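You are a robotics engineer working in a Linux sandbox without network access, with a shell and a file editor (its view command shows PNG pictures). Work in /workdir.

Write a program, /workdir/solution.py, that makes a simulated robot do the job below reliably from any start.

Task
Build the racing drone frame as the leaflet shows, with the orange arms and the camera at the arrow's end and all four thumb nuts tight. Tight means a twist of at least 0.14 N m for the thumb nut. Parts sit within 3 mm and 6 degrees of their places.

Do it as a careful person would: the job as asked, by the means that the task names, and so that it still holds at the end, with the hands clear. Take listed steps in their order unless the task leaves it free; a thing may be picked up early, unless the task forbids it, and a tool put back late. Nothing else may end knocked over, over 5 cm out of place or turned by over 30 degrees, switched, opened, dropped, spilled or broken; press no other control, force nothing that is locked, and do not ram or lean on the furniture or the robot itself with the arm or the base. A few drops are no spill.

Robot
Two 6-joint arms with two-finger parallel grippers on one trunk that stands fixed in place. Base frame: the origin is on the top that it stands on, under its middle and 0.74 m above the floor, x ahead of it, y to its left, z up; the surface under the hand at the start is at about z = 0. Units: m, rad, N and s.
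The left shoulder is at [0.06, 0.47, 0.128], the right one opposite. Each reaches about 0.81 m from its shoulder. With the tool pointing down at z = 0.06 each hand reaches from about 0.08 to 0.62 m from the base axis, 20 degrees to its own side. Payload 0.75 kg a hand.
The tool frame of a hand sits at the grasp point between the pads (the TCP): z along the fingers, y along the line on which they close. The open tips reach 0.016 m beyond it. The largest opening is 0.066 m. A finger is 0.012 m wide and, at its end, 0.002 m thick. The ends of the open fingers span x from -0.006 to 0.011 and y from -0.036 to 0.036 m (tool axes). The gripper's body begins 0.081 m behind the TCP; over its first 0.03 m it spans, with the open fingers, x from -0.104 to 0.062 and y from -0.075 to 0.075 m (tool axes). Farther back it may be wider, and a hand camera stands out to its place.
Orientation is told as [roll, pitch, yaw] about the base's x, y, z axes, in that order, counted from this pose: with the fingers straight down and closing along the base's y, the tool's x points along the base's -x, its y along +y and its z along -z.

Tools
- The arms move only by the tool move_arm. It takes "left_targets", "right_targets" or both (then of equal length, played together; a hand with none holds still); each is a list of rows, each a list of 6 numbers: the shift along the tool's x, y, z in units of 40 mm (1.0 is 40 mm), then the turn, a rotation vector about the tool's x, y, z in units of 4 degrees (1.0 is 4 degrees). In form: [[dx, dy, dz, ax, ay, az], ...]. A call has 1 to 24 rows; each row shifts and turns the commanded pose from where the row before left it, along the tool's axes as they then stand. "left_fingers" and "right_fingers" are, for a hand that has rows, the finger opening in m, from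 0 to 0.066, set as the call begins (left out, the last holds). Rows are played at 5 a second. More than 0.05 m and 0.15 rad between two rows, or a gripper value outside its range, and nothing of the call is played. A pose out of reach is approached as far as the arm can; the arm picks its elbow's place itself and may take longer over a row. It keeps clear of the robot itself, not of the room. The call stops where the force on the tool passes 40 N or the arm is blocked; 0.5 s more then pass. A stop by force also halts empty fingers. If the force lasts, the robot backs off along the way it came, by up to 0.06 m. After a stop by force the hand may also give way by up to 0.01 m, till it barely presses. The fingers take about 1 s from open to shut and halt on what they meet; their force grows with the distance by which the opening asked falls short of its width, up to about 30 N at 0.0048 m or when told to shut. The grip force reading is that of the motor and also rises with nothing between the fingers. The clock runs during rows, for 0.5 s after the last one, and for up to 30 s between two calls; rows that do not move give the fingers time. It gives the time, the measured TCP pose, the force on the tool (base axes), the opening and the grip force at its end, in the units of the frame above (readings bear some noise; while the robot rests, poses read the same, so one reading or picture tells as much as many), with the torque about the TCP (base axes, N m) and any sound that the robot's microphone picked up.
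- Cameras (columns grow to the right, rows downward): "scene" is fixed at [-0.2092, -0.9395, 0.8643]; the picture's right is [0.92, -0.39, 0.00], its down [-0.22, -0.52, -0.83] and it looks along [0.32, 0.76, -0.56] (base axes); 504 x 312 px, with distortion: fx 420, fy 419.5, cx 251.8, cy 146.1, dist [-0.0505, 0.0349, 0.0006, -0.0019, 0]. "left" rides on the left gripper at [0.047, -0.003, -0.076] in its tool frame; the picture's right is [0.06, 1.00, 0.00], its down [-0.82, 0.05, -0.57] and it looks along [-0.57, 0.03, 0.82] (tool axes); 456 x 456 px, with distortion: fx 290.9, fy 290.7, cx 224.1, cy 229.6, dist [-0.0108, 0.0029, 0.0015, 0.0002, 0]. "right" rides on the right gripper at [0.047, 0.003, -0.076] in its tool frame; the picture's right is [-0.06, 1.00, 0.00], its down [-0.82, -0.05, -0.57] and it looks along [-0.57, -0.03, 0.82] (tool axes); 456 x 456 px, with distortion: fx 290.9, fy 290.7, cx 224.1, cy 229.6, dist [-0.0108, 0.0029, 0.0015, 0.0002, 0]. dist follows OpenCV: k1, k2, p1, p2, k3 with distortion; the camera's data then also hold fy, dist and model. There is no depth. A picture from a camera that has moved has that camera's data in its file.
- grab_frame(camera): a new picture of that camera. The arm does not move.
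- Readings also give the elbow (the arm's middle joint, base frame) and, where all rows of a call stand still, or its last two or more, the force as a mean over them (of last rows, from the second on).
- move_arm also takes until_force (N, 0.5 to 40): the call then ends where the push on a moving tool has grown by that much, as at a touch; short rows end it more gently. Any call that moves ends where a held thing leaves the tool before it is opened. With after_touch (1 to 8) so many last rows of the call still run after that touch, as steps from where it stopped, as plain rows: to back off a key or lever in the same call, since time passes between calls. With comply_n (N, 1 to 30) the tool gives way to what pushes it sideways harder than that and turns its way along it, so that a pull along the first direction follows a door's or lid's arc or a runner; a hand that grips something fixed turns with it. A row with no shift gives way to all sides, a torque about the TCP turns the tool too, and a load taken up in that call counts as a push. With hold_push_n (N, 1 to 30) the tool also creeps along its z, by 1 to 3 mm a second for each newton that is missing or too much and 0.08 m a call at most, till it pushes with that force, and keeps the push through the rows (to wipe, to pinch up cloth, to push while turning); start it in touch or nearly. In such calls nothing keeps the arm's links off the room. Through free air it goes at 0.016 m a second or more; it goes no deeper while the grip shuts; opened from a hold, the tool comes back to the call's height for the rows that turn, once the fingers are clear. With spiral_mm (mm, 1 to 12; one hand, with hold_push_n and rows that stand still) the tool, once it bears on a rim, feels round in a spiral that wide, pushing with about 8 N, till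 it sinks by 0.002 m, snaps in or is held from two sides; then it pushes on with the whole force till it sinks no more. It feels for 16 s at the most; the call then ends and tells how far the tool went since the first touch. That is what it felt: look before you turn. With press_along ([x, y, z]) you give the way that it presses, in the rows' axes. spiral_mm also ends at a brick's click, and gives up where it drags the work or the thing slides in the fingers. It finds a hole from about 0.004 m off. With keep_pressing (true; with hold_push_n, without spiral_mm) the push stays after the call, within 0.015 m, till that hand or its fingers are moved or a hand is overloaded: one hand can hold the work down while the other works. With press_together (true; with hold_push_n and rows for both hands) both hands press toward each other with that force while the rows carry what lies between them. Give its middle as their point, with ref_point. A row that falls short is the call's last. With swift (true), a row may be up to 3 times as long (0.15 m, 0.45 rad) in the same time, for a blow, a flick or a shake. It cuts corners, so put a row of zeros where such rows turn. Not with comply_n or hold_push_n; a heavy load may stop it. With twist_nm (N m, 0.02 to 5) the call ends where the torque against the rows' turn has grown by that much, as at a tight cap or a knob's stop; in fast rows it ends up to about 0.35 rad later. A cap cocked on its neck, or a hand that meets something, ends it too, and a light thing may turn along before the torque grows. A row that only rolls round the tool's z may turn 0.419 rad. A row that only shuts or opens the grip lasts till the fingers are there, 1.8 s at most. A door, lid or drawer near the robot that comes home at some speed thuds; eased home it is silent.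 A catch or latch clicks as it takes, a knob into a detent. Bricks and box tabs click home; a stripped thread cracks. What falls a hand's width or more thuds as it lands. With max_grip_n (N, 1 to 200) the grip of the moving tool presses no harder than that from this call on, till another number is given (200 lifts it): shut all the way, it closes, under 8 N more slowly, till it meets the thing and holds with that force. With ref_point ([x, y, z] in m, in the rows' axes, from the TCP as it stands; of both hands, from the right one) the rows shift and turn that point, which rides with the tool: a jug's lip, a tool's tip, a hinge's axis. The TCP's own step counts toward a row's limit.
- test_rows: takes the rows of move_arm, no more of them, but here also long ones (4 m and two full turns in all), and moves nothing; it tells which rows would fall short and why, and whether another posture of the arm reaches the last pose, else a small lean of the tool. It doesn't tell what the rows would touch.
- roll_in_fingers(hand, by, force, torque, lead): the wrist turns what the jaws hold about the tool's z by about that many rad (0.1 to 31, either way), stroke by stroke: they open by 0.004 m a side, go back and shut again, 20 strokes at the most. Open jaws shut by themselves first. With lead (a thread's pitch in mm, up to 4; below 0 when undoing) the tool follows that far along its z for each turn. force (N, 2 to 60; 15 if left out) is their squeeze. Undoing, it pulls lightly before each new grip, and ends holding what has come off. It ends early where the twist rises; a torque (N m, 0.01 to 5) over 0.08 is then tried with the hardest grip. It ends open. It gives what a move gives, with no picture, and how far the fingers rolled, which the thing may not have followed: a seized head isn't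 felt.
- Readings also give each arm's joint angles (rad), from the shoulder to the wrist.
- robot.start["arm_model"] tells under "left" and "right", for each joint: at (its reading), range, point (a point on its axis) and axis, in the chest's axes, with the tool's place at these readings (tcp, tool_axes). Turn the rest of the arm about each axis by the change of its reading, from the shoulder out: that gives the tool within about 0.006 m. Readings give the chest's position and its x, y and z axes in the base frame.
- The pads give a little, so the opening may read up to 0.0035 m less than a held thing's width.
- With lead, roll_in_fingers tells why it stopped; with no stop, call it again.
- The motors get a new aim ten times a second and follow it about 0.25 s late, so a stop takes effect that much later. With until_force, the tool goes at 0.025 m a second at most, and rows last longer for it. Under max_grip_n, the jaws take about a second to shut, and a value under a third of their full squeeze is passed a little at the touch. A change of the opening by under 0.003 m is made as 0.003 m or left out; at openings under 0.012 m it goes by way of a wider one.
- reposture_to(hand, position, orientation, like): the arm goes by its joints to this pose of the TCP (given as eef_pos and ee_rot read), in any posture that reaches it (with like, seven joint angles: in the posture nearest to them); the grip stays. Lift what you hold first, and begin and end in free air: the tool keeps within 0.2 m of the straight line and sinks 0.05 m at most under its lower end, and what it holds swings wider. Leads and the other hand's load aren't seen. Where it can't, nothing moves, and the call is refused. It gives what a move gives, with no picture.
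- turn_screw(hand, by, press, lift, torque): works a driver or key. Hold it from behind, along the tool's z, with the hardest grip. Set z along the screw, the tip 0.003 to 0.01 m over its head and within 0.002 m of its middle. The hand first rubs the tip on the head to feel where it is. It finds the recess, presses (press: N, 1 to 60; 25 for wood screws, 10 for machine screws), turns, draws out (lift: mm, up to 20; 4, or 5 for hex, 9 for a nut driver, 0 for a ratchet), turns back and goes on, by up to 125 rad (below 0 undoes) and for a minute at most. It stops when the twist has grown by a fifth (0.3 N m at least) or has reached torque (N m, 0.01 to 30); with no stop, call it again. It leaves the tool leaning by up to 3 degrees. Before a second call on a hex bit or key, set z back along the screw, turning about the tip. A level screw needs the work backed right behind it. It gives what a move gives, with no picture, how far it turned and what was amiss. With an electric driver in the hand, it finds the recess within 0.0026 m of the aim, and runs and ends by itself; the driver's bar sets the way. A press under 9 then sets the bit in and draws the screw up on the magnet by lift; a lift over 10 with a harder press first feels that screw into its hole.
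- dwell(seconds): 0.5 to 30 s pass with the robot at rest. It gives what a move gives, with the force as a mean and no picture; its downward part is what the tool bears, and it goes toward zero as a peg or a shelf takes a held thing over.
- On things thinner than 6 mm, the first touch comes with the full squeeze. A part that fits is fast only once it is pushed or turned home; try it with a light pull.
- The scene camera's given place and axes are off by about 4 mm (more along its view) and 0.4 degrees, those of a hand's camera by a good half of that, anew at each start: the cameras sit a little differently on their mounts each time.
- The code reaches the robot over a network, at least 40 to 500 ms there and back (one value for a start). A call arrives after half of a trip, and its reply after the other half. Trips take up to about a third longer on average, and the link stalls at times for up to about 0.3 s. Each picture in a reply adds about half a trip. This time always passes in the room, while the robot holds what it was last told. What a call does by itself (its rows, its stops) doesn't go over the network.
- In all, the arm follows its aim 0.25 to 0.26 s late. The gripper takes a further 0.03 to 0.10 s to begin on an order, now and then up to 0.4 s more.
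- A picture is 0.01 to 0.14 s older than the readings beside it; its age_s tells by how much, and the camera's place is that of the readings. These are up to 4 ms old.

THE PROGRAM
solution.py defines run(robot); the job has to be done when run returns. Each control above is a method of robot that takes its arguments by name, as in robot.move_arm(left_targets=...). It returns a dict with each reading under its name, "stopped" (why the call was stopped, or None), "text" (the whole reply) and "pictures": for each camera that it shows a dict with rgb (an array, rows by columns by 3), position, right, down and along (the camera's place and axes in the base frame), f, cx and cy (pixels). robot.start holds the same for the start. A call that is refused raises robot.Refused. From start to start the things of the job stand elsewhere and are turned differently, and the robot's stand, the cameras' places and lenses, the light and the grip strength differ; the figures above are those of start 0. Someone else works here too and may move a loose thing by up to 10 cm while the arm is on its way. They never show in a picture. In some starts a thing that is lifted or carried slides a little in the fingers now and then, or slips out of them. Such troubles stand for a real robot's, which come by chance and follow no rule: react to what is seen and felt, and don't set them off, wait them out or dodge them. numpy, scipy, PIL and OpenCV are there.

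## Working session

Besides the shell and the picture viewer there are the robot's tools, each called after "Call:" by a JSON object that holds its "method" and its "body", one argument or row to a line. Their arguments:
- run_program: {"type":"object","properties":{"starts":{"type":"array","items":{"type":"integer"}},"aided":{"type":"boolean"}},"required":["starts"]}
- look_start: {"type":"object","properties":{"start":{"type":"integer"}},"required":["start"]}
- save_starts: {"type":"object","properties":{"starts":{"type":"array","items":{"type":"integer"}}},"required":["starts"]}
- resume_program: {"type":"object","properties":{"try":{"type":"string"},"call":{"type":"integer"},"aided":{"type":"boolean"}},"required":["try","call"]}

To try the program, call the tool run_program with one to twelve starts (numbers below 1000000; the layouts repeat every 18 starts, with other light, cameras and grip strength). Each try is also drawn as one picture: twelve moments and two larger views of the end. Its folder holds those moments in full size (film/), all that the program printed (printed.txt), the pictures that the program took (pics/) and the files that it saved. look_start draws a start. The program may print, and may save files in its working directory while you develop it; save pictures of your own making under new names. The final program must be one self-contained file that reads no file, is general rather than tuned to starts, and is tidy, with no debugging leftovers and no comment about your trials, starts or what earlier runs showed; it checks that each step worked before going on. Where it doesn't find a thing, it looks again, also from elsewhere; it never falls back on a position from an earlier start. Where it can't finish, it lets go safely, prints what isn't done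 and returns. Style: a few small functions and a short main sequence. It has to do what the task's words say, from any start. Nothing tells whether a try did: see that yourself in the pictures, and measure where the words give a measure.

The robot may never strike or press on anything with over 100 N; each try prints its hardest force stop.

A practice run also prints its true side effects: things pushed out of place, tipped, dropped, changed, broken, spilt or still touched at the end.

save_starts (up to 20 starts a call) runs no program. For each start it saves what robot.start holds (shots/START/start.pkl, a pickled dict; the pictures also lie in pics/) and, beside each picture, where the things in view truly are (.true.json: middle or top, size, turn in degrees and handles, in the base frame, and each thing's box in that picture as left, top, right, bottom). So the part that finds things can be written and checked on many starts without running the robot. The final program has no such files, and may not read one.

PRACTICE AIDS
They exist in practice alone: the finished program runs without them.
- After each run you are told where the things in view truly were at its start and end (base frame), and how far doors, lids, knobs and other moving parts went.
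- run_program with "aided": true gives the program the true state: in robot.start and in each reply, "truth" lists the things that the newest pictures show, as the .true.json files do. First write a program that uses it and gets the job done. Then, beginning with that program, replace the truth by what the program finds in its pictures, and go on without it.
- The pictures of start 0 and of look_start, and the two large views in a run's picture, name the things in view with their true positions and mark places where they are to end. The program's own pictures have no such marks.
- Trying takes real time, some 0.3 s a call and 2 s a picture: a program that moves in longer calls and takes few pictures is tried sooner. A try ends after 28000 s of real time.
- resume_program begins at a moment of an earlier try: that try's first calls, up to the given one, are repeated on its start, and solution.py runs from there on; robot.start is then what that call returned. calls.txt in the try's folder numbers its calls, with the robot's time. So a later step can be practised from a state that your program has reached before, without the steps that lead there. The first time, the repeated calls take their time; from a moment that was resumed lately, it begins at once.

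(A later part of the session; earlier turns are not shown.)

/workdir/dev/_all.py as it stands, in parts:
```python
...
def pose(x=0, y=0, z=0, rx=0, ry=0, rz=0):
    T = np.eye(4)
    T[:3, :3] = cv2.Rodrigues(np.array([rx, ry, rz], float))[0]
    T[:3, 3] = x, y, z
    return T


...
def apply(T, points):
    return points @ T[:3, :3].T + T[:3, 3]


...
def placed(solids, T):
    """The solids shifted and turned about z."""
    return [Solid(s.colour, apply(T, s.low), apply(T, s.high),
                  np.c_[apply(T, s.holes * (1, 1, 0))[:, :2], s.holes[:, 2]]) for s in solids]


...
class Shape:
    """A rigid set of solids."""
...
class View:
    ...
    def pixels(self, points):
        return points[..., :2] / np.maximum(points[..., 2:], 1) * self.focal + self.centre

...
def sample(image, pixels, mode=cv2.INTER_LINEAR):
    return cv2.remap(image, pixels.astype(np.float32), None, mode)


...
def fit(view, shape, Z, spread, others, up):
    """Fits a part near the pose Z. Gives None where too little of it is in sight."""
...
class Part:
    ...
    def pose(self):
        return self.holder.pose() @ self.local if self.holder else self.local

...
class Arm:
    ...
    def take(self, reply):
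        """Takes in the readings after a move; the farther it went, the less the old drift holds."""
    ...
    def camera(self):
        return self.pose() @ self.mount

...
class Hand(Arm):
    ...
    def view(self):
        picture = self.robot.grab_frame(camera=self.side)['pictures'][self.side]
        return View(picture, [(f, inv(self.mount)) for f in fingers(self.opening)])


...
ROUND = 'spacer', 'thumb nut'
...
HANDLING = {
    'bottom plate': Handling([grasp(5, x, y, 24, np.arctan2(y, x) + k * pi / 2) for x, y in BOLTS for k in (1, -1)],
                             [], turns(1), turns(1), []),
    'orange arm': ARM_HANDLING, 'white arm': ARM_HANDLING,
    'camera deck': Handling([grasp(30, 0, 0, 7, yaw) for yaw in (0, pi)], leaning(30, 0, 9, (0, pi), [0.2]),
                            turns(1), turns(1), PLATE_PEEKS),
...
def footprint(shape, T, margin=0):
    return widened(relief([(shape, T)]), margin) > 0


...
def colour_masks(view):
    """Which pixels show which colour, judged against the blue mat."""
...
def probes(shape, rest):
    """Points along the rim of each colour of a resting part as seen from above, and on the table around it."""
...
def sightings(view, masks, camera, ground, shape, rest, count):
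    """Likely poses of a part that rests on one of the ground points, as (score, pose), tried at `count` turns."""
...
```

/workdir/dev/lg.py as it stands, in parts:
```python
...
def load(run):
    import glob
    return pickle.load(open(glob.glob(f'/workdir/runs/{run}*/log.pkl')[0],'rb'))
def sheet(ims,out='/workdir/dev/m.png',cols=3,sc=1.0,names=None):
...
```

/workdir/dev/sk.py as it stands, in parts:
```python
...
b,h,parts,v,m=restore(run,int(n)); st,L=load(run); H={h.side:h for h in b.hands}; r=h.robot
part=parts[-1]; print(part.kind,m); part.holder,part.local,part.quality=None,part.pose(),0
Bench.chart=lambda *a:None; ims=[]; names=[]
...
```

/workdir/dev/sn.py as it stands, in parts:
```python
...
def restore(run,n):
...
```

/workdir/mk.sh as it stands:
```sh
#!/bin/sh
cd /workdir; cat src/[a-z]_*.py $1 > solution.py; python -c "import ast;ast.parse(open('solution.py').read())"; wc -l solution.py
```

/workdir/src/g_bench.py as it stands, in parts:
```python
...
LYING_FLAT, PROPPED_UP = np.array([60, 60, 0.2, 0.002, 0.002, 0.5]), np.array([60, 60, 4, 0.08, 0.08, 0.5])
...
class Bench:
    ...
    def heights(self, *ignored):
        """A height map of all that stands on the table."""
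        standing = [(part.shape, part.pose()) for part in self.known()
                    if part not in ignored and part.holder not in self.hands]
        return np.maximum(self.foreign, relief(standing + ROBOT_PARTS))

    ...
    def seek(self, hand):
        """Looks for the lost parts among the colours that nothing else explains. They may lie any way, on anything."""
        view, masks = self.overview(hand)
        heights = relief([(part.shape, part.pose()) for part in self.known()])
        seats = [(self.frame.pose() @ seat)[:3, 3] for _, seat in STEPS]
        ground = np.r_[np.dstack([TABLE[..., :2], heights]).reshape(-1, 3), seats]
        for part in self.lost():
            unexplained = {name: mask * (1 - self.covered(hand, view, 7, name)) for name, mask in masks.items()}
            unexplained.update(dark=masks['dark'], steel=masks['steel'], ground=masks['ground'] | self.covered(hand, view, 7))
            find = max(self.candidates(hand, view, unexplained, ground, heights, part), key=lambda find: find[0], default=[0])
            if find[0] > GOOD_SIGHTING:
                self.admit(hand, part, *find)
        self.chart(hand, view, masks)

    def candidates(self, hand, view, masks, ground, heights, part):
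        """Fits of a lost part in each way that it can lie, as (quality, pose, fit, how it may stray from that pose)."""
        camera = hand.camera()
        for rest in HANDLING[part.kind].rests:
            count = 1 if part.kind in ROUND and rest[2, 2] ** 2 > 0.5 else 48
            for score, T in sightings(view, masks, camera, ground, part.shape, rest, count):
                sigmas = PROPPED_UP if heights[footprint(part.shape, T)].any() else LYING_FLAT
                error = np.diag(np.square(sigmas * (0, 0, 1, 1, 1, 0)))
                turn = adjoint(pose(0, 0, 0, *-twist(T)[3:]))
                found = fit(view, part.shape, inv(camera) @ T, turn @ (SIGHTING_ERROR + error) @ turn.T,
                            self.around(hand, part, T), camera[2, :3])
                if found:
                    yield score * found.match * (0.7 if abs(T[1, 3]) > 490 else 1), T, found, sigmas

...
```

```bash
cd /workdir/dev; export OMP_NUM_THREADS=1 OPENBLAS_NUM_THREADS=1; sed -i "s/            if find\[0\] > GOOD_SIGHTING:/            if find[0] > GOOD_SIGHTING + 0.08:/" ../src/g_bench.py; awk '$1>=470 && $1<=530' ../runs/020_start116/events.txt | cut -c1-170 | grep -v settle | head -50; python ev.py -v 020_start116:480:540 2>&1 | cut -c1-170 | tail -32
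```

```text
 475      see r top plate#10 0.879 moved -0.4 0.0 0.2|5 2 3
 475 > mount  plan(top plate#10 right at (392.0 -27.1 17.7|-0.00 0.01 0.01) grasp (0.0 0.0 21.5|0.00 3.14 0.00) goal (198.7 12.7 40.7|0.01 -0.00 -3.13))
 478      see r bottom plate#0 0.490 moved -2.5 9.8 0.1|28 5 2
 478      see r top plate#10 0.738 moved -0.0 0.0 0.1|1 1 0
 478 > thread_on  right top plate#10 (-0.0 0.0 40.0|-0.00 0.00 3.14)
 480      see r bottom plate#0 0.394 moved -0.0 -0.0 0.0|-0 -0 -0
 480      see r top plate#10 0.712 moved -0.0 0.0 -0.0|1 -0 0
 480 ! thread_on the bottom plate is not where it should be
 480 ! thread_on the bottom plate is not where it should be
 480 ! mount the bottom plate is not where it should be
 480 ! fit_part the bottom plate is not where it should be
 480 > free_hands 
 480 > put  right top plate#10 (395.0 -50.0 0.0|0.00 0.00 0.00)
 483      see r top plate#10 0.939 moved 0.0 0.0 0.0|-1 -1 -0
 485 > let_go  right top plate#10 None (395.0 -50.0 0.0|0.00 0.00 0.00) [2.4  2.4  0.2  0.   0.   0.04]
 488      see r top plate#10 0.964 moved 0.2 -1.9 -2.4|-12 2 -4
 493 scan left (194.2 13.4 190.5|-0.01 -2.90 0.00) lost: [bottom plate#0]
 495 scan left (197.3 10.6 183.9|2.13 -2.07 0.26) lost: [bottom plate#0]
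 498 scan left (198.4 14.6 194.6|-2.10 -2.06 -0.28) lost: []
 498 > fit_part  top plate (0.0 0.0 40.0|0.00 0.00 0.00)
 498 > pick  plan(top plate#10 right at (393.9 -46.5 -0.1|0.00 -0.00 -0.00) grasp (0.0 0.0 21.5|0.00 3.14 0.00) goal (200.5 2.4 40.0|-0.00 0.00 1.58))
 501      see r top plate#10 0.964 moved 1.1 -0.6 -2.4|-1 -2 0
 503      see r top plate#10 0.956 moved -0.1 0.6 1.1|0 1 0
 509      see r top plate#10 0.919 moved 0.3 0.1 0.1|-1 4 1
 509 > mount  plan(top plate#10 right at (394.4 -46.4 22.3|-0.00 0.00 -0.00) grasp (0.0 0.0 21.5|0.00 3.14 0.00) goal (200.5 2.4 40.0|-0.00 0.00 1.58))
 511      see r bottom plate#0 0.987 moved -1.1 0.8 0.8|3 2 1
 511      see r top plate#10 0.890 moved -0.0 0.0 0.1|0 -1 0
 511 > thread_on  right top plate#10 (-0.0 -0.0 40.0|0.00 0.00 1.57)
 513      see r bottom plate#0 0.952 moved 0.4 0.1 0.6|3 -1 -1
 513      see r top plate#10 0.916 moved 0.0 -0.0 -0.0|0 0 -0
 516      see r bottom plate#0 0.933 moved -0.5 0.5 1.0|2 4 -0
 516      see r top plate#10 0.860 moved -0.0 0.0 -0.0|-1 -0 -0
 519      see r bottom plate#0 0.715 moved -0.3 0.4 0.3|0 1 -4
 519      see r top plate#10 0.785 moved -0.0 0.0 -0.0|-0 -0 -0
 519 < thread_on right top plate#10 (-0.0 -0.0 40.0|0.00 0.00 1.57) = True
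 519 > press_home  right top plate#10 (-0.0 -0.0 40.0|0.00 0.00 1.57)
 519      offset top plate#10 [ 0.88 -0.2   4.33 -0.   -0.    0.  ]
 521      see r bottom plate#0 0.887 moved 0.0 -0.1 -0.4|-3 -0 -0
 521      see r top plate#10 0.855 moved 0.0 -0.0 -0.0|0 0 0
 524      see r bottom plate#0 0.805 moved -0.4 0.7 0.6|2 1 -3
 524      see r top plate#10 0.822 moved -0.0 -0.0 0.0|0 -0 -0
 524      offset top plate#10 [ 0.88 -0.35 -1.77  0.    0.   -0.  ]
 524 > let_go  right top plate#10 bottom plate#0 (-0.0 -0.0 40.0|0.00 0.00 1.57) [1.   0.6  1.   0.02 0.03 0.03]
 527      see r bottom plate#0 0.914 moved 0.8 -0.1 -2.4|-2 -3 0
 527      see r top plate#10 0.800 moved 0.2 -0.3 -0.8|-4 -5 -8
 527 > fit_part  thumb nut (32.0 32.0 43.0|0.00 0.00 0.79)
 527 > pick  plan(thumb nut#11 right at (243.4 -350.8 -0.0|-0.00 0.00 -0.01) grasp (0.0 0.0 20.5|0.00 3.14 0.00) goal (232.1 34.8 43.0|-0.00 0.00 0.80))
 530      see r thumb nut#11 0.980 moved 1.0 1.8 0.6|5 -2 100
483 put top plate e [0. 0. 0. 0. 0. 0.] m 0.94 None moved [0. 0. 0.]
488 let_go top plate e [0. 0. 0. 0. 0. 0.] m 0.96 None moved [ 0.2 -1.9 -2.4]
501 pick top plate e [0. 0. 0. 0. 0. 0.] m 0.96 None moved [ 1.1 -0.6 -2.4]
503 pick top plate e [0. 0. 0. 0. 0. 0.] m 0.96 None moved [-0.1  0.6  1.1]
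509 pick top plate e [0. 0. 0. 0. 0. 0.] m 0.92 None moved [0.3 0.1 0.1]
511 mount top plate e [-0.27 -1.18 37.52 -0.01  0.   -0.01] m 0.89 None moved [-0.  -0.   0.1]
513 thread_on top plate e [-2.49  0.63 24.07 -0.    0.   -0.01] m 0.89 0.9 moved [ 0. -0. -0.]
516 thread_on top plate e [-0.06 -0.05 13.38 -0.01  0.   -0.  ] m 0.86 0.91 moved [-0.  0. -0.]
519 thread_on top plate e [ 0.92 -0.21  4.48 -0.   -0.   -0.  ] m 0.77 0.7 moved [-0.  0.  0.]
521 press_home top plate e [ 1.93 -0.14  8.44 -0.   -0.   -0.  ] m 0.85 0.84 moved [ 0. -0. -0.]
524 press_home top plate e [ 0.89 -0.38 -1.81  0.    0.   -0.  ] m 0.81 0.79 moved [-0. -0.  0.]
527 let_go top plate e [ 0.22 -0.45 -2.23 -0.   -0.01 -0.  ] m 0.83 0.84 moved [-0.  -0.9 -3.1]
530 pick thumb nut e [0. 0. 0. 0. 0. 0.] m 1.0 None moved [0.9 1.9 1.1]
532 pick thumb nut e [0. 0. 0. 0. 0. 0.] m 0.94 None moved [0.4 0.4 0.9]
540 pick thumb nut e [0. 0. 0. 0. 0. 0.] m 0.88 None moved [ 0.1  0.1 -0.3]
top plate    n 2 on bolt x  1.4±0.5 y -0.3±0.1 | contact z -1.3±0.0 table -0.5±0.0 | lift x  0.3±0.0 z  0.1±0.0 | after x  0.2±0.0 y -0.4±0.0 z -2.2±0.0 | match 0.89/0.77
thumb nut    n 0 on bolt x    -     y    -     | contact z    -     table    -     | lift x  0.1±0.0 z -0.3±0.0 | after x    -     y    -     z    -     | match 0.94/0.88
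```

```bash
cd /workdir/dev; export OMP_NUM_THREADS=1 OPENBLAS_NUM_THREADS=1; sed -i "s/^part=parts\[-1\];/part=b.frame if kind=='frame' else parts[-1];/" sk.py; python sk.py 020_start116 488 frame 489 499 | cut -c1-150
```

```text
bottom plate 488
493 0.3s q 0.00  []
     cand of 1: 0.78 match 0.94 [201.0, 3.0, 0.0, 0.0, 0.0, 0.0]
495 0.4s q 0.78 [199.41   2.35   0.03  -0.    -0.     0.01] []
     cand of 1: 0.82 match 0.95 [201.0, 3.0, 0.0, 0.0, 0.0, 0.0]
498 0.5s q 0.82 [200.25   2.47  -0.01  -0.    -0.     0.01] []
```

```bash
cd /workdir; export OMP_NUM_THREADS=1 OPENBLAS_NUM_THREADS=1; python - <<'E'
p='src/g_bench.py'; s=open(p).read()
s=s.replace("""        camera = hand.camera()
        for rest in HANDLING[part.kind].rests:
            count = 1 if part.kind in ROUND and rest[2, 2] ** 2 > 0.5 else 48
            for score, T in sightings(view, masks, camera, ground, part.shape, rest, count):
                sigmas = PROPPED_UP if heights[footprint(part.shape, T)].any() else LYING_FLAT
""","""        camera, riders = hand.camera(), [other for other in self.fitted if other.holder is part]
        shape = Shape(part.shape.solids + [s for other in riders for s in placed(other.shape.solids, other.local)])
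        for rest in HANDLING[part.kind].rests:
            count = 1 if part.kind in ROUND and rest[2, 2] ** 2 > 0.5 else 48 + 24 * len(riders[:2])
            for score, T in sightings(view, masks, camera, ground, shape, rest, count):
                sigmas = PROPPED_UP if heights[footprint(part.shape, T)].any() else LYING_FLAT
""")
s=s.replace("found = fit(view, part.shape, inv(camera) @ T, turn @","found = fit(view, shape, inv(camera) @ T, turn @")
open(p,'w').write(s)
E
cd dev; python sk.py 020_start116 488 frame 489 499 | cut -c1-150
```

```text
bottom plate 488
493 0.7s q 0.00  []
495 0.7s q 0.00  []
498 0.8s q 0.00  []Traceback (most recent call last):
  File "/workdir/dev/sk.py", line 24, in <module>
    sheet(ims[:9],cols=3,names=names)
    ~~~~~^^^^^^^^^^^^^^^^^^^^^^^^^^^^
  File "/workdir/dev/lg.py", line 14, in sheet
    h=max(i.shape[0] for i in o); w=max(i.shape[1] for i in o)
ValueError: max() iterable argument is empty
```

```bash
cd /workdir/dev; export OMP_NUM_THREADS=1 OPENBLAS_NUM_THREADS=1; cat > /tmp/s1.py <<'E'
import sys; sys.path.insert(0,'/workdir/dev')
from sn import *
run='020_start116'
b,h,parts,v,m=restore(run,488); st,L=load(run); H={h.side:h for h in b.hands}; r=h.robot
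T=pose(200,2.4,0,rz=0.01); ims=[]
whole=Shape(b.frame.shape.solids + [s for o in b.fitted for s in placed(o.shape.solids, o.local)])
for i in range(m,499):
    name,k,rep=L[i]
    if name=='move_arm': H['left' if 'left_targets' in k else 'right'].take(rep)
    else:
        r.grab_frame=lambda camera: rep; h=H[k['camera']]; v=h.view(); M=colour_masks(v); cam=h.camera(); ims.append(v.rgb.clip(0,255).astype(np.uint8))
        for sh in b.frame.shape,whole:
            G=probes(sh,np.eye(4))
            print(i+1,{str(n):round(float(sample(M[n],v.pixels(apply(inv(cam)@T,p))[None],cv2.INTER_NEAREST).mean()),2) for n,p in G.items()})
sheet(ims)
E
python /tmp/s1.py
```

```text
493 {'dark': 1.0, 'green': 0.92, 'ground': 0.67, 'orange': 0.0, 'purple': 0.92, 'red': 1.0}
493 {'dark': 0.92, 'green': 0.92, 'ground': 0.46, 'orange': 0.46, 'purple': 0.0, 'red': 1.0, 'steel': 0.83, 'white': 1.0}
495 {'dark': 1.0, 'green': 0.92, 'ground': 0.71, 'orange': 0.46, 'purple': 0.88, 'red': 1.0}
495 {'dark': 1.0, 'green': 0.92, 'ground': 0.42, 'orange': 0.5, 'purple': 0.0, 'red': 1.0, 'steel': 0.5, 'white': 0.96}
498 {'dark': 1.0, 'green': 0.92, 'ground': 0.71, 'orange': 0.5, 'purple': 0.83, 'red': 1.0}
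498 {'dark': 0.96, 'green': 0.92, 'ground': 0.58, 'orange': 0.58, 'purple': 0.0, 'red': 1.0, 'steel': 0.96, 'white': 0.96}
```

View /workdir/dev/m.png

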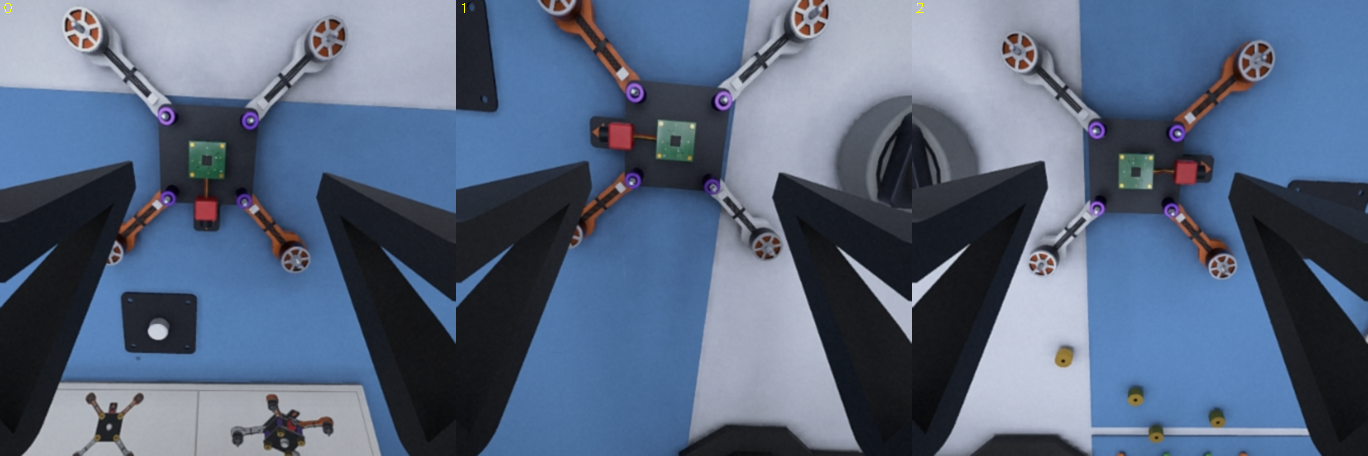

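```bash
cd /workdir; export OMP_NUM_THREADS=1 OPENBLAS_NUM_THREADS=1; python - <<'E'
p='src/g_bench.py'; s=open(p).read()
s=s.replace("""        shape = Shape(part.shape.solids + [s for other in riders""","""        whole = Shape(part.shape.solids + [s for other in riders""")
s=s.replace(" else 48 + 24 * len(riders[:2])"," else 48")
s=s.replace("sightings(view, masks, camera, ground, shape, rest, count):\n                sigmas","sightings(view, masks, camera, ground, part.shape, rest, count):\n                sigmas")
s=s.replace("found = fit(view, shape, inv(camera) @ T, turn @","found = fit(view, whole, inv(camera) @ T, turn @")
open(p,'w').write(s)
E
cd dev; python sk.py 020_start116 488 frame 489 499 | cut -c1-150; cd ..; ./mk.sh dev/wrap.py; rm -rf /tmp/src_021; cp -r src /tmp/src_021
```

```text
bottom plate 488
493 0.3s q 0.00  []
     cand of 1: 0.68 match 0.82 [201.0, 3.0, 0.0, 0.0, 0.0, 0.0]
495 0.4s q 0.68 [200.34   2.93   0.04  -0.    -0.     0.01] []
     cand of 1: 0.71 match 0.84 [201.0, 3.0, 0.0, 0.0, 0.0, 0.0]
498 0.4s q 0.71 [200.2    2.17   0.08  -0.01   0.     0.02] []
1665 solution.py
```

```bash
cd /workdir; export OMP_NUM_THREADS=1 OPENBLAS_NUM_THREADS=1; python - <<'E'
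p='src/g_bench.py'; s=open(p).read()
a=s.index("        camera, riders = hand.camera()"); b=s.index("        for rest in HANDLING[part.kind].rests:")
s=s[:a]+"        camera = hand.camera()\n"+s[b:]
s=s.replace("found = fit(view, whole, inv(camera) @ T, turn @","found = fit(view, part.shape, inv(camera) @ T, turn @")
s=s.replace("GOOD_SIGHTING + 0.08","GOOD_SIGHTING + 0.05")
open(p,'w').write(s)
E
./mk.sh dev/wrap.py; rm -rf /tmp/src_021; cp -r src /tmp/src_021
```

```text
1664 solution.py
```

Call:
{"method": "run_program", "body": {
  "starts": [114,118,110,119,111,115,120,121],
  "aided": true
}}

```text
start 114: the program ran to its end; ended at 1462 s after 1180 calls; force stops 2, the hardest at 40 N; side effects: none; picture: runs/021_start114/film.png
truly, at the start (base frame, m): bottom plate middle [0.373, 0.173, 0.025], turned 14.0 degrees; motor arm middle [0.226, 0.241, 0.021], turned 72.0 degrees; motor arm middle [0.317, 0.365, 0.021], turned -74.0 degrees; motor arm middle [0.397, 0.377, 0.021], turned -100.0 degrees; motor arm middle [0.469, 0.336, 0.021], turned 77.0 degrees; camera deck middle [0.415, -0.065, 0.011], turned -7.0 degrees; top plate middle [0.191, 0.014, 0.008], turned 41.0 degrees; spacer middle [0.308, -0.157, 0.012], turned -19.0 degrees; spacer middle [0.3, 0.001, 0.012], turned 83.0 degrees; spacer middle [0.491, -0.032, 0.012], turned -21.0 degrees; spacer middle [0.371, -0.22, 0.012], turned 160.0 degrees; thumb nut middle [0.269, -0.192, 0.007], turned 46.0 degrees; thumb nut middle [0.326, -0.202, 0.007], turned -82.0 degrees; thumb nut middle [0.489, -0.165, 0.007], turned -117.0 degrees; thumb nut middle [0.317, -0.081, 0.007], turned -51.0 degrees; push-on propeller middle [0.361, -0.335, 0.008], turned -98.0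 degrees
truly, at the end (base frame, m): bottom plate middle [0.186, -0.025, 0.025], turned -39.0 degrees; motor arm middle [0.118, -0.021, 0.023], turned -175.0 degrees; motor arm middle [0.205, -0.091, 0.023], turned -84.0 degrees; motor arm middle [0.187, 0.066, 0.023], turned 98.0 degrees; motor arm middle [0.276, -0.005, 0.023], turned 6.0 degrees; camera deck middle [0.191, -0.02, 0.024], turned -39.0 degrees; top plate middle [0.197, -0.013, 0.048], turned -129.0 degrees; spacer middle [0.152, -0.017, 0.028], turned -115.0 degrees; spacer middle [0.192, 0.032, 0.028], turned -129.0 degrees; thumb nut middle [0.201, -0.058, 0.049], turned -171.0 degrees; thumb nut middle [0.152, -0.017, 0.049], turned 112.0 degrees; thumb nut middle [0.192, 0.032, 0.049], turned -147.0 degrees; video plug middle [0.245, 0.759, 0.007], turned -90.0 degrees
Trying again: the spacer is not where it should be.
Trying again: the fingers do not get around the motor.
Trying again: the fingers do not get around the motor.
Trying again: the fingers do not get around the motor.
Trying again: stopped in row 3 (right hand): the force on the tool passed its limit at 40 N (the readings are from after the stop) (hand on the robot's body); the commanded pose is now the measured one.
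Trying again: stopped in row 3 (right hand): the force on the tool passed its limit at 40 N (the readings are from after the stop) (hand on the robot's body); the commanded pose is now the measured one.
Trying again: the fingers do not get around the motor.
Trying again: the fingers do not get around the motor.
Trying again: the fingers do not get around the motor.
Giving up: too many setbacks. Not done: tighten nut 4.
calls 1180 pics 241 real 2874 cpu 163

start 118: the program ran to its end; ended at 1460 s after 1018 calls; force stops 1, the hardest at 40 N; side effects: none; picture: runs/021_start118/film.png
truly, at the start (base frame, m): bottom plate middle [0.422, 0.137, 0.025], turned 127.0 degrees; motor arm middle [0.164, 0.306, 0.021], turned 106.0 degrees; motor arm middle [0.249, 0.297, 0.021], turned -74.0 degrees; motor arm middle [0.386, 0.422, 0.021], turned -101.0 degrees; motor arm middle [0.49, 0.353, 0.021], turned 85.0 degrees; camera deck middle [0.447, -0.066, 0.011], turned 24.0 degrees; top plate middle [0.199, 0.073, 0.008], turned 123.0 degrees; spacer middle [0.302, 0.017, 0.012], turned -168.0 degrees; spacer middle [0.304, -0.03, 0.012], turned 47.0 degrees; spacer middle [0.45, -0.207, 0.012], turned -93.0 degrees; spacer middle [0.28, 0.085, 0.012], turned -79.0 degrees; thumb nut middle [0.209, -0.151, 0.007], turned 39.0 degrees; thumb nut middle [0.31, -0.073, 0.007], turned -119.0 degrees; thumb nut middle [0.252, -0.176, 0.007], turned -87.0 degrees; thumb nut middle [0.547, -0.102, 0.007], turned -90.0 degrees; push-on propeller middle [0.361, -0.285, 0.008], turned -98.0 degrees
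truly, at the end (base frame, m): bottom plate middle [0.201, -0.003, 0.025], turned 67.0 degrees; motor arm middle [0.217, -0.069, 0.023], turned -67.0 degrees; motor arm middle [0.26, 0.033, 0.023], turned 22.0 degrees; motor arm middle [0.114, -0.029, 0.023], turned -155.0 degrees; motor arm middle [0.156, 0.077, 0.023], turned 114.0 degrees; camera deck middle [0.195, 0.0, 0.024], turned 67.0 degrees; top plate middle [0.187, 0.004, 0.048], turned -23.0 degrees; spacer middle [0.228, 0.021, 0.028], turned 133.0 degrees; spacer middle [0.17, 0.045, 0.028], turned 51.0 degrees; spacer middle [0.145, -0.013, 0.028], turned 68.0 degrees; thumb nut middle [0.204, -0.038, 0.049], turned 28.0 degrees; thumb nut middle [0.145, -0.014, 0.049], turned -154.0 degrees; thumb nut middle [0.228, 0.021, 0.049], turned -36.0 degrees; thumb nut middle [0.169, 0.046, 0.049], turned -82.0 degrees; push-on propeller middle [0.245, -0.285, 0.008], turned -84.0 degrees; push-on propeller middle [0.303, -0.285, 0.008], turned -95.0 degrees
Trying again: the spacer is not where it should be.
Trying again: stopped in row 5 (left hand): the held thing left the tool; the commanded pose is now the measured one.
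Trying again: the spacer is not where it should be.
Trying again: the spacer does not go down to its seat.
Trying again: the spacer is not where it should be.
Trying again: the fingers do not get around the motor.
Trying again: the fingers do not get around the motor.
Trying again: stopped in row 2 (right hand): the force on the tool passed its limit at 40 N (the readings are from after the stop) (hand on the robot's body); the commanded pose is now the measured one.
Trying again: the fingers do not get around the motor.
Trying again: the fingers do not get around the motor.
Trying again: the fingers do not get around the motor.
Trying again: the fingers do not get around the motor.
Trying again: the fingers do not get around the motor.
Giving up: too many setbacks. Not done: tighten nut 1, straighten arm 3, tighten nut 3, tighten nut 2, tighten nut 4.
calls 1018 pics 252 real 2015 cpu 192

start 110: the program ran to its end; ended at 1256 s after 979 calls; force stops 0; side effects: none; picture: runs/021_start110/film.png
truly, at the start (base frame, m): bottom plate middle [0.312, 0.039, 0.025], turned -80.0 degrees; motor arm middle [0.156, 0.245, 0.021], turned 79.0 degrees; motor arm middle [0.267, 0.177, 0.021], turned -70.0 degrees; motor arm middle [0.348, 0.221, 0.021], turned -85.0 degrees; motor arm middle [0.431, 0.23, 0.021], turned 85.0 degrees; camera deck middle [0.312, -0.088, 0.011], turned 81.0 degrees; top plate middle [0.169, -0.092, 0.008], turned 90.0 degrees; spacer middle [0.098, -0.088, 0.012], turned -154.0 degrees; spacer middle [0.262, -0.272, 0.012], turned -128.0 degrees; spacer middle [0.289, -0.183, 0.012], turned 26.0 degrees; spacer middle [0.403, -0.055, 0.012], turned -128.0 degrees; thumb nut middle [0.318, -0.273, 0.007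], turned -83.0 degrees; thumb nut middle [0.205, -0.27, 0.007], turned -75.0 degrees; thumb nut middle [0.362, -0.185, 0.007], turned -93.0 degrees; thumb nut middle [0.474, -0.228, 0.007], turned -97.0 degrees; video antenna middle [0.43, -0.435, 0.023], turned -90.0 degrees
truly, at the end (base frame, m): bottom plate middle [0.207, 0.004, 0.025], turned -108.0 degrees; motor arm middle [0.152, -0.038, 0.023], turned -153.0 degrees; motor arm middle [0.185, 0.069, 0.023], turned 119.0 degrees; motor arm middle [0.294, 0.034, 0.023], turned 27.0 degrees; motor arm middle [0.259, -0.072, 0.023], turned -63.0 degrees; camera deck middle [0.214, 0.001, 0.024], turned -108.0 degrees; top plate middle [0.223, -0.002, 0.048], turned -18.0 degrees; spacer middle [0.244, -0.041, 0.028], turned 164.0 degrees; spacer middle [0.183, -0.022, 0.028], turned -74.0 degrees; spacer middle [0.202, 0.038, 0.028], turned 133.0 degrees; spacer middle [0.263, 0.019, 0.028], turned 71.0 degrees; thumb nut middle [0.182, -0.022, 0.049], turned 5.0 degrees; thumb nut middle [0.202, 0.039, 0.049], turned -131.0 degrees; thumb nut middle [0.263, 0.019, 0.049], turned 46.0 degrees; thumb nut middle [0.243, -0.042, 0.049], turned -164.0 degrees; video plug middle [0.195, 0.659, 0.007], turned -90.0 degrees
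Trying again: the thumb nut is not down on its seat.
Trying again: the fingers do not get around the motor.
Trying again: the fingers do not get around the motor.
Trying again: the fingers do not get around the motor.
Trying again: the fingers do not get around the motor.
Trying again: the fingers do not get around the motor.
Trying again: the fingers do not get around the motor.
Trying again: the fingers do not get around the motor.
Trying again: the fingers do not get around the motor.
Giving up: too many setbacks. Not done: tighten nut 3, tighten nut 2, tighten nut 4.
calls 979 pics 229 real 2102 cpu 157

start 119: the program ran to its end; ended at 1644 s after 1216 calls; force stops 0; side effects: none; picture: runs/021_start119/film.png
truly, at the start (base frame, m): bottom plate middle [0.376, 0.178, 0.025], turned 113.0 degrees; motor arm middle [0.197, 0.315, 0.021], turned 108.0 degrees; motor arm middle [0.269, 0.376, 0.021], turned -97.0 degrees; motor arm middle [0.35, 0.384, 0.021], turned -101.0 degrees; motor arm middle [0.445, 0.4, 0.021], turned 121.0 degrees; camera deck middle [0.309, -0.053, 0.011], turned -166.0 degrees; top plate middle [0.201, 0.101, 0.008], turned -136.0 degrees; spacer middle [0.404, 0.072, 0.012], turned 115.0 degrees; spacer middle [0.185, -0.278, 0.012], turned -70.0 degrees; spacer middle [0.462, 0.081, 0.012], turned -150.0 degrees; spacer middle [0.474, 0.122, 0.012], turned 67.0 degrees; thumb nut middle [0.193, -0.056, 0.007], turned 96.0 degrees; thumb nut middle [0.25, -0.165, 0.007], turned -95.0 degrees; thumb nut middle [0.428, -0.108, 0.007], turned -73.0 degrees; thumb nut middle [0.494, -0.115, 0.007], turned -71.0 degrees; racing frame leaflet middle [0.616, 0.169, 0.133], turned -88.0 degrees
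truly, at the end (base frame, m): bottom plate middle [0.267, -0.001, 0.025], turned 82.0 degrees; motor arm middle [0.299, -0.063, 0.023], turned -53.0 degrees; motor arm middle [0.315, 0.048, 0.023], turned 36.0 degrees; motor arm middle [0.188, -0.046, 0.023], turned -142.0 degrees; motor arm middle [0.201, 0.063, 0.023], turned 130.0 degrees; camera deck middle [0.26, 0.0, 0.024], turned 82.0 degrees; top plate middle [0.251, 0.002, 0.048], turned -98.0 degrees; thumb nut middle [0.224, 0.037, 0.049], turned 180.0 degrees; thumb nut middle [0.287, 0.028, 0.049], turned -141.0 degrees; thumb nut middle [0.278, -0.035, 0.049], turned -119.0 degrees; thumb nut middle [0.215, -0.026, 0.049], turned 136.0 degrees; propeller duct middle [0.286, -0.4, 0.013], turned -90.0 degrees; ducted drone frame middle [0.365, -0.585, 0.016], turned -90.0 degrees; propeller duct middle [0.414, -0.4, 0.013], turned -90.0 degrees; push-on propeller middle [0.245, -0.285, 0.008], turned -84.0 degrees; push-on propeller middle [0.303, -0.285, 0.008], turned -95.0 degrees
Trying again: the top plate is not where it should be.
Trying again: the thumb nut is not down on its seat.
The frame is built and its four thumb nuts are tight.
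calls 1216 pics 254 real 3347 cpu 177

start 111: the program ran to its end; ended at 1536 s after 1101 calls; force stops 8, the hardest at 44 N; side effects: none; picture: runs/021_start111/film.png
truly, at the start (base frame, m): bottom plate middle [0.366, 0.285, 0.025], turned -103.0 degrees; motor arm middle [0.153, 0.32, 0.021], turned 93.0 degrees; motor arm middle [0.282, 0.429, 0.021], turned -93.0 degrees; motor arm middle [0.357, 0.422, 0.021], turned -95.0 degrees; motor arm middle [0.417, 0.477, 0.021], turned 93.0 degrees; camera deck middle [0.248, 0.164, 0.011], turned 95.0 degrees; top plate middle [0.4, 0.12, 0.008], turned 140.0 degrees; spacer middle [0.225, 0.017, 0.012], turned 144.0 degrees; spacer middle [0.275, -0.141, 0.012], turned -39.0 degrees; spacer middle [0.111, 0.077, 0.012], turned -76.0 degrees; spacer middle [0.142, -0.043, 0.012], turned -72.0 degrees; thumb nut middle [0.227, -0.057, 0.007], turned -79.0 degrees; thumb nut middle [0.346, -0.154, 0.007], turned -89.0 degrees; thumb nut middle [0.469, -0.027, 0.007], turned -107.0 degrees; thumb nut middle [0.36, 0.023, 0.007], turned -97.0 degrees; ducted drone frame middle [0.365, -0.535, 0.016], turned -90.0 degrees
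truly, at the end (base frame, m): bottom plate middle [0.216, -0.008, 0.025], turned 159.0 degrees; motor arm middle [0.283, 0.008, 0.023], turned 22.0 degrees; motor arm middle [0.179, 0.05, 0.023], turned 112.0 degrees; motor arm middle [0.242, -0.095, 0.023], turned -65.0 degrees; motor arm middle [0.136, -0.053, 0.023], turned -158.0 degrees; camera deck middle [0.213, -0.014, 0.024], turned 158.0 degrees; top plate middle [0.21, -0.023, 0.048], turned 68.0 degrees; spacer middle [0.168, -0.04, 0.028], turned 128.0 degrees; spacer middle [0.228, -0.064, 0.028], turned -150.0 degrees; thumb nut middle [0.251, -0.004, 0.049], turned 156.0 degrees; thumb nut middle [0.192, 0.019, 0.049], turned 39.0 degrees; thumb nut middle [0.169, -0.041, 0.049], turned 146.0 degrees; thumb nut middle [0.228, -0.064, 0.049], turned 42.0 degrees; propeller duct middle [0.286, -0.35, 0.013], turned -90.0 degrees; ducted drone frame middle [0.365, -0.535, 0.016], turned -90.0 degrees; propeller duct middle [0.414, -0.35, 0.013], turned -90.0 degrees
Trying again: the white arm is not where it should be.
Trying again: stopped in row 1 (left hand): the held thing left the tool; the commanded pose is now the measured one.
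Trying again: the thumb nut is not down on its seat.
Trying again: the thumb nut is not down on its seat.
Trying again: stopped in row 1 (left hand): the force on the tool passed its limit at 40 N (the readings are from after the stop); the commanded pose is now the measured one.
Trying again: stopped in row 1 (left hand): the force on the tool passed its limit at 40 N (the readings are from after the stop); the commanded pose is now the measured one.
Trying again: stopped in row 2 (left hand): the force on the tool passed its limit at 40 N (the readings are from after the stop); the commanded pose is now the measured one.
Trying again: stopped in row 1 (left hand): the force on the tool passed its limit at 40 N (the readings are from after the stop); the commanded pose is now the measured one.
Trying again: stopped in row 1 (left hand): the force on the tool passed its limit at 40 N (the readings are from after the stop); the commanded pose is now the measured one.
Trying again: stopped in row 1 (left hand): the force on the tool passed its limit at 40 N (the readings are from after the stop); the commanded pose is now the measured one.
Trying again: stopped in row 1 (left hand): the force on the tool passed its limit at 40 N (the readings are from after the stop); the commanded pose is now the measured one.
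Trying again: stopped in row 1 (left hand): the force on the tool passed its limit at 44 N (the readings are from after the stop); the commanded pose is now the measured one.
Giving up: too many setbacks. Not done: tighten nut 3, tighten nut 2, tighten nut 4.
calls 1101 pics 274 real 2484 cpu 320

start 115: the program ran to its end; ended at 1477 s after 1117 calls; force stops 0; side effects: none; picture: runs/021_start115/film.png
truly, at the start (base frame, m): bottom plate middle [0.155, 0.257, 0.025], turned 89.0 degrees; motor arm middle [0.261, 0.386, 0.021], turned 88.0 degrees; motor arm middle [0.332, 0.396, 0.021], turned -95.0 degrees; motor arm middle [0.395, 0.483, 0.021], turned -81.0 degrees; motor arm middle [0.431, 0.342, 0.021], turned 117.0 degrees; camera deck middle [0.368, 0.049, 0.011], turned -119.0 degrees; top plate middle [0.295, 0.197, 0.008], turned -66.0 degrees; spacer middle [0.411, -0.083, 0.012], turned -161.0 degrees; spacer middle [0.407, 0.198, 0.012], turned 142.0 degrees; spacer middle [0.513, -0.054, 0.012], turned -48.0 degrees; spacer middle [0.507, -0.109, 0.012], turned -135.0 degrees; thumb nut middle [0.152, -0.039, 0.007], turned -95.0 degrees; thumb nut middle [0.26, -0.136, 0.007], turned -69.0 degrees; thumb nut middle [0.244, -0.094, 0.007], turned -75.0 degrees; thumb nut middle [0.375, -0.082, 0.007], turned 6.0 degrees; ducted drone frame middle [0.365, -0.535, 0.016], turned -90.0 degrees
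truly, at the end (base frame, m): bottom plate middle [0.256, 0.056, 0.025], turned -13.0 degrees; motor arm middle [0.302, 0.005, 0.023], turned -58.0 degrees; motor arm middle [0.192, 0.03, 0.023], turned -148.0 degrees; motor arm middle [0.218, 0.139, 0.023], turned 122.0 degrees; motor arm middle [0.327, 0.114, 0.023], turned 32.0 degrees; camera deck middle [0.258, 0.063, 0.024], turned -12.0 degrees; top plate middle [0.26, 0.072, 0.048], turned -12.0 degrees; spacer middle [0.284, 0.034, 0.028], turned -100.0 degrees; spacer middle [0.297, 0.097, 0.028], turned -80.0 degrees; spacer middle [0.222, 0.048, 0.028], turned -146.0 degrees; thumb nut middle [0.221, 0.048, 0.049], turned -148.0 degrees; thumb nut middle [0.284, 0.034, 0.049], turned 145.0 degrees; thumb nut middle [0.235, 0.11, 0.049], turned 83.0 degrees; thumb nut middle [0.298, 0.096, 0.049], turned 33.0 degrees; ducted drone frame middle [0.365, -0.535, 0.016], turned -90.0 degrees; propeller duct middle [0.286, -0.35, 0.013], turned -90.0 degrees
Trying again: the spacer is not where it should be.
Trying again: the thumb nut is not down on its seat.
Trying again: the fingers do not get around the motor.
Trying again: the fingers do not get around the motor.
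Trying again: the fingers do not get around the motor.
Trying again: the fingers do not get around the motor.
Trying again: the fingers missed the thumb nut.
Trying again: the fingers do not get around the motor.
Trying again: the fingers do not get around the motor.
Trying again: the fingers do not get around the motor.
Trying again: the fingers do not get around the motor.
Giving up: too many setbacks. Not done: tighten nut 2, tighten nut 4.
calls 1117 pics 238 real 2930 cpu 168

start 120: the program ran to its end; ended at 1384 s after 1141 calls; force stops 0; side effects: none; picture: runs/021_start120/film.png
truly, at the start (base frame, m): bottom plate middle [0.307, 0.092, 0.025], turned 35.0 degrees; motor arm middle [0.135, 0.289, 0.021], turned 119.0 degrees; motor arm middle [0.237, 0.332, 0.021], turned -84.0 degrees; motor arm middle [0.339, 0.339, 0.021], turned -89.0 degrees; motor arm middle [0.411, 0.32, 0.021], turned 81.0 degrees; camera deck middle [0.299, -0.095, 0.011], turned -92.0 degrees; top plate middle [0.175, -0.035, 0.008], turned 9.0 degrees; spacer middle [0.434, 0.15, 0.012], turned 58.0 degrees; spacer middle [0.417, -0.053, 0.012], turned 119.0 degrees; spacer middle [0.516, -0.314, 0.012], turned -137.0 degrees; spacer middle [0.212, -0.143, 0.012], turned -28.0 degrees; thumb nut middle [0.288, -0.309, 0.007], turned 8.0 degrees; thumb nut middle [0.165, -0.276, 0.007], turned -133.0 degrees; thumb nut middle [0.281, -0.203, 0.007], turned -116.0 degrees; thumb nut middle [0.376, -0.183, 0.007], turned 122.0 degrees; racing frame leaflet middle [0.562, 0.049, 0.133], turned -89.0 degrees
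truly, at the end (base frame, m): bottom plate middle [0.203, -0.007, 0.025], turned -13.0 degrees; motor arm middle [0.139, -0.032, 0.023], turned -149.0 degrees; motor arm middle [0.249, -0.059, 0.023], turned -58.0 degrees; motor arm middle [0.165, 0.076, 0.023], turned 122.0 degrees; motor arm middle [0.274, 0.05, 0.023], turned 31.0 degrees; camera deck middle [0.204, 0.0, 0.024], turned -13.0 degrees; top plate middle [0.207, 0.009, 0.048], turned -103.0 degrees; spacer middle [0.183, 0.047, 0.028], turned 66.0 degrees; spacer middle [0.169, -0.015, 0.028], turned 43.0 degrees; spacer middle [0.231, -0.029, 0.028], turned 157.0 degrees; thumb nut middle [0.168, -0.015, 0.049], turned 120.0 degrees; thumb nut middle [0.23, -0.03, 0.049], turned -34.0 degrees; thumb nut middle [0.183, 0.047, 0.049], turned 82.0 degrees; push-on propeller middle [0.195, -0.385, 0.008], turned -84.0 degrees; racing frame leaflet middle [0.562, 0.049, 0.133], turned -89.0 degrees; push-on propeller middle [0.369, -0.385, 0.008], turned -86.0 degrees
Trying again: the fingers do not get around the motor.
Trying again: the fingers do not get around the motor.
Trying again: the fingers do not get around the motor.
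Trying again: the fingers do not get around the motor.
Trying again: the fingers do not get around the motor.
Trying again: the fingers do not get around the motor.
Trying again: the fingers do not get around the motor.
Trying again: the fingers do not get around the motor.
Giving up: too many setbacks. Not done: tighten nut 4.
calls 1141 pics 235 real 2756 cpu 152

start 121: the program ran to its end; ended at 624 s after 467 calls; force stops 0; side effects: none; picture: runs/021_start121/film.png
truly, at the start (base frame, m): bottom plate middle [0.363, 0.095, 0.025], turned 99.0 degrees; motor arm middle [0.109, 0.305, 0.021], turned 124.0 degrees; motor arm middle [0.233, 0.409, 0.021], turned -85.0 degrees; motor arm middle [0.299, 0.425, 0.021], turned -78.0 degrees; motor arm middle [0.364, 0.274, 0.021], turned 62.0 degrees; camera deck middle [0.324, -0.041, 0.011], turned -78.0 degrees; top plate middle [0.179, 0.001, 0.008], turned -10.0 degrees; spacer middle [0.207, 0.123, 0.012], turned -115.0 degrees; spacer middle [0.355, -0.136, 0.012], turned 103.0 degrees; spacer middle [0.069, -0.089, 0.012], turned -72.0 degrees; spacer middle [0.222, 0.267, 0.012], turned -119.0 degrees; thumb nut middle [0.212, -0.16, 0.007], turned -4.0 degrees; thumb nut middle [0.182, -0.117, 0.007], turned -140.0 degrees; thumb nut middle [0.281, -0.138, 0.007], turned -55.0 degrees; thumb nut middle [0.319, -0.205, 0.007], turned -35.0 degrees; video antenna middle [0.43, -0.285, 0.023], turned -90.0 degrees
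truly, at the end (base frame, m): bottom plate middle [0.218, -0.003, 0.025], turned 88.0 degrees; motor arm middle [0.256, -0.06, 0.023], turned -47.0 degrees; motor arm middle [0.259, 0.054, 0.023], turned 45.0 degrees; motor arm middle [0.145, -0.056, 0.023], turned -137.0 degrees; motor arm middle [0.148, 0.057, 0.023], turned 133.0 degrees; camera deck middle [0.211, -0.002, 0.024], turned 88.0 degrees; top plate middle [0.247, 0.176, 0.008], turned -46.0 degrees; spacer middle [0.233, -0.035, 0.028], turned -76.0 degrees; spacer middle [0.169, -0.032, 0.028], turned -139.0 degrees; spacer middle [0.069, -0.089, 0.012], turned -72.0 degrees; spacer middle [0.235, 0.029, 0.028], turned 149.0 degrees; thumb nut middle [0.212, -0.16, 0.007], turned -4.0 degrees; thumb nut middle [0.194, -0.099, 0.007], turned -95.0 degrees; thumb nut middle [0.281, -0.138, 0.007], turned -55.0 degrees; thumb nut middle [0.319, -0.205, 0.007], turned -35.0 degrees; propeller duct middle [0.236, -0.4, 0.013], turned -90.0 degrees
Trying again: the spacer is not where it should be.
Giving up: no hand can bring the spacer to its seat. Not done: fit the spacer, fit the top plate, fit the thumb nut, fit the thumb nut, fit the thumb nut, fit the thumb nut, straighten arm 1, straighten arm 2, straighten arm 4, tighten nut 1, straighten arm 3, tighten nut 3, tighten nut 2, tighten nut 4.
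calls 467 pics 140 real 745 cpu 137
```

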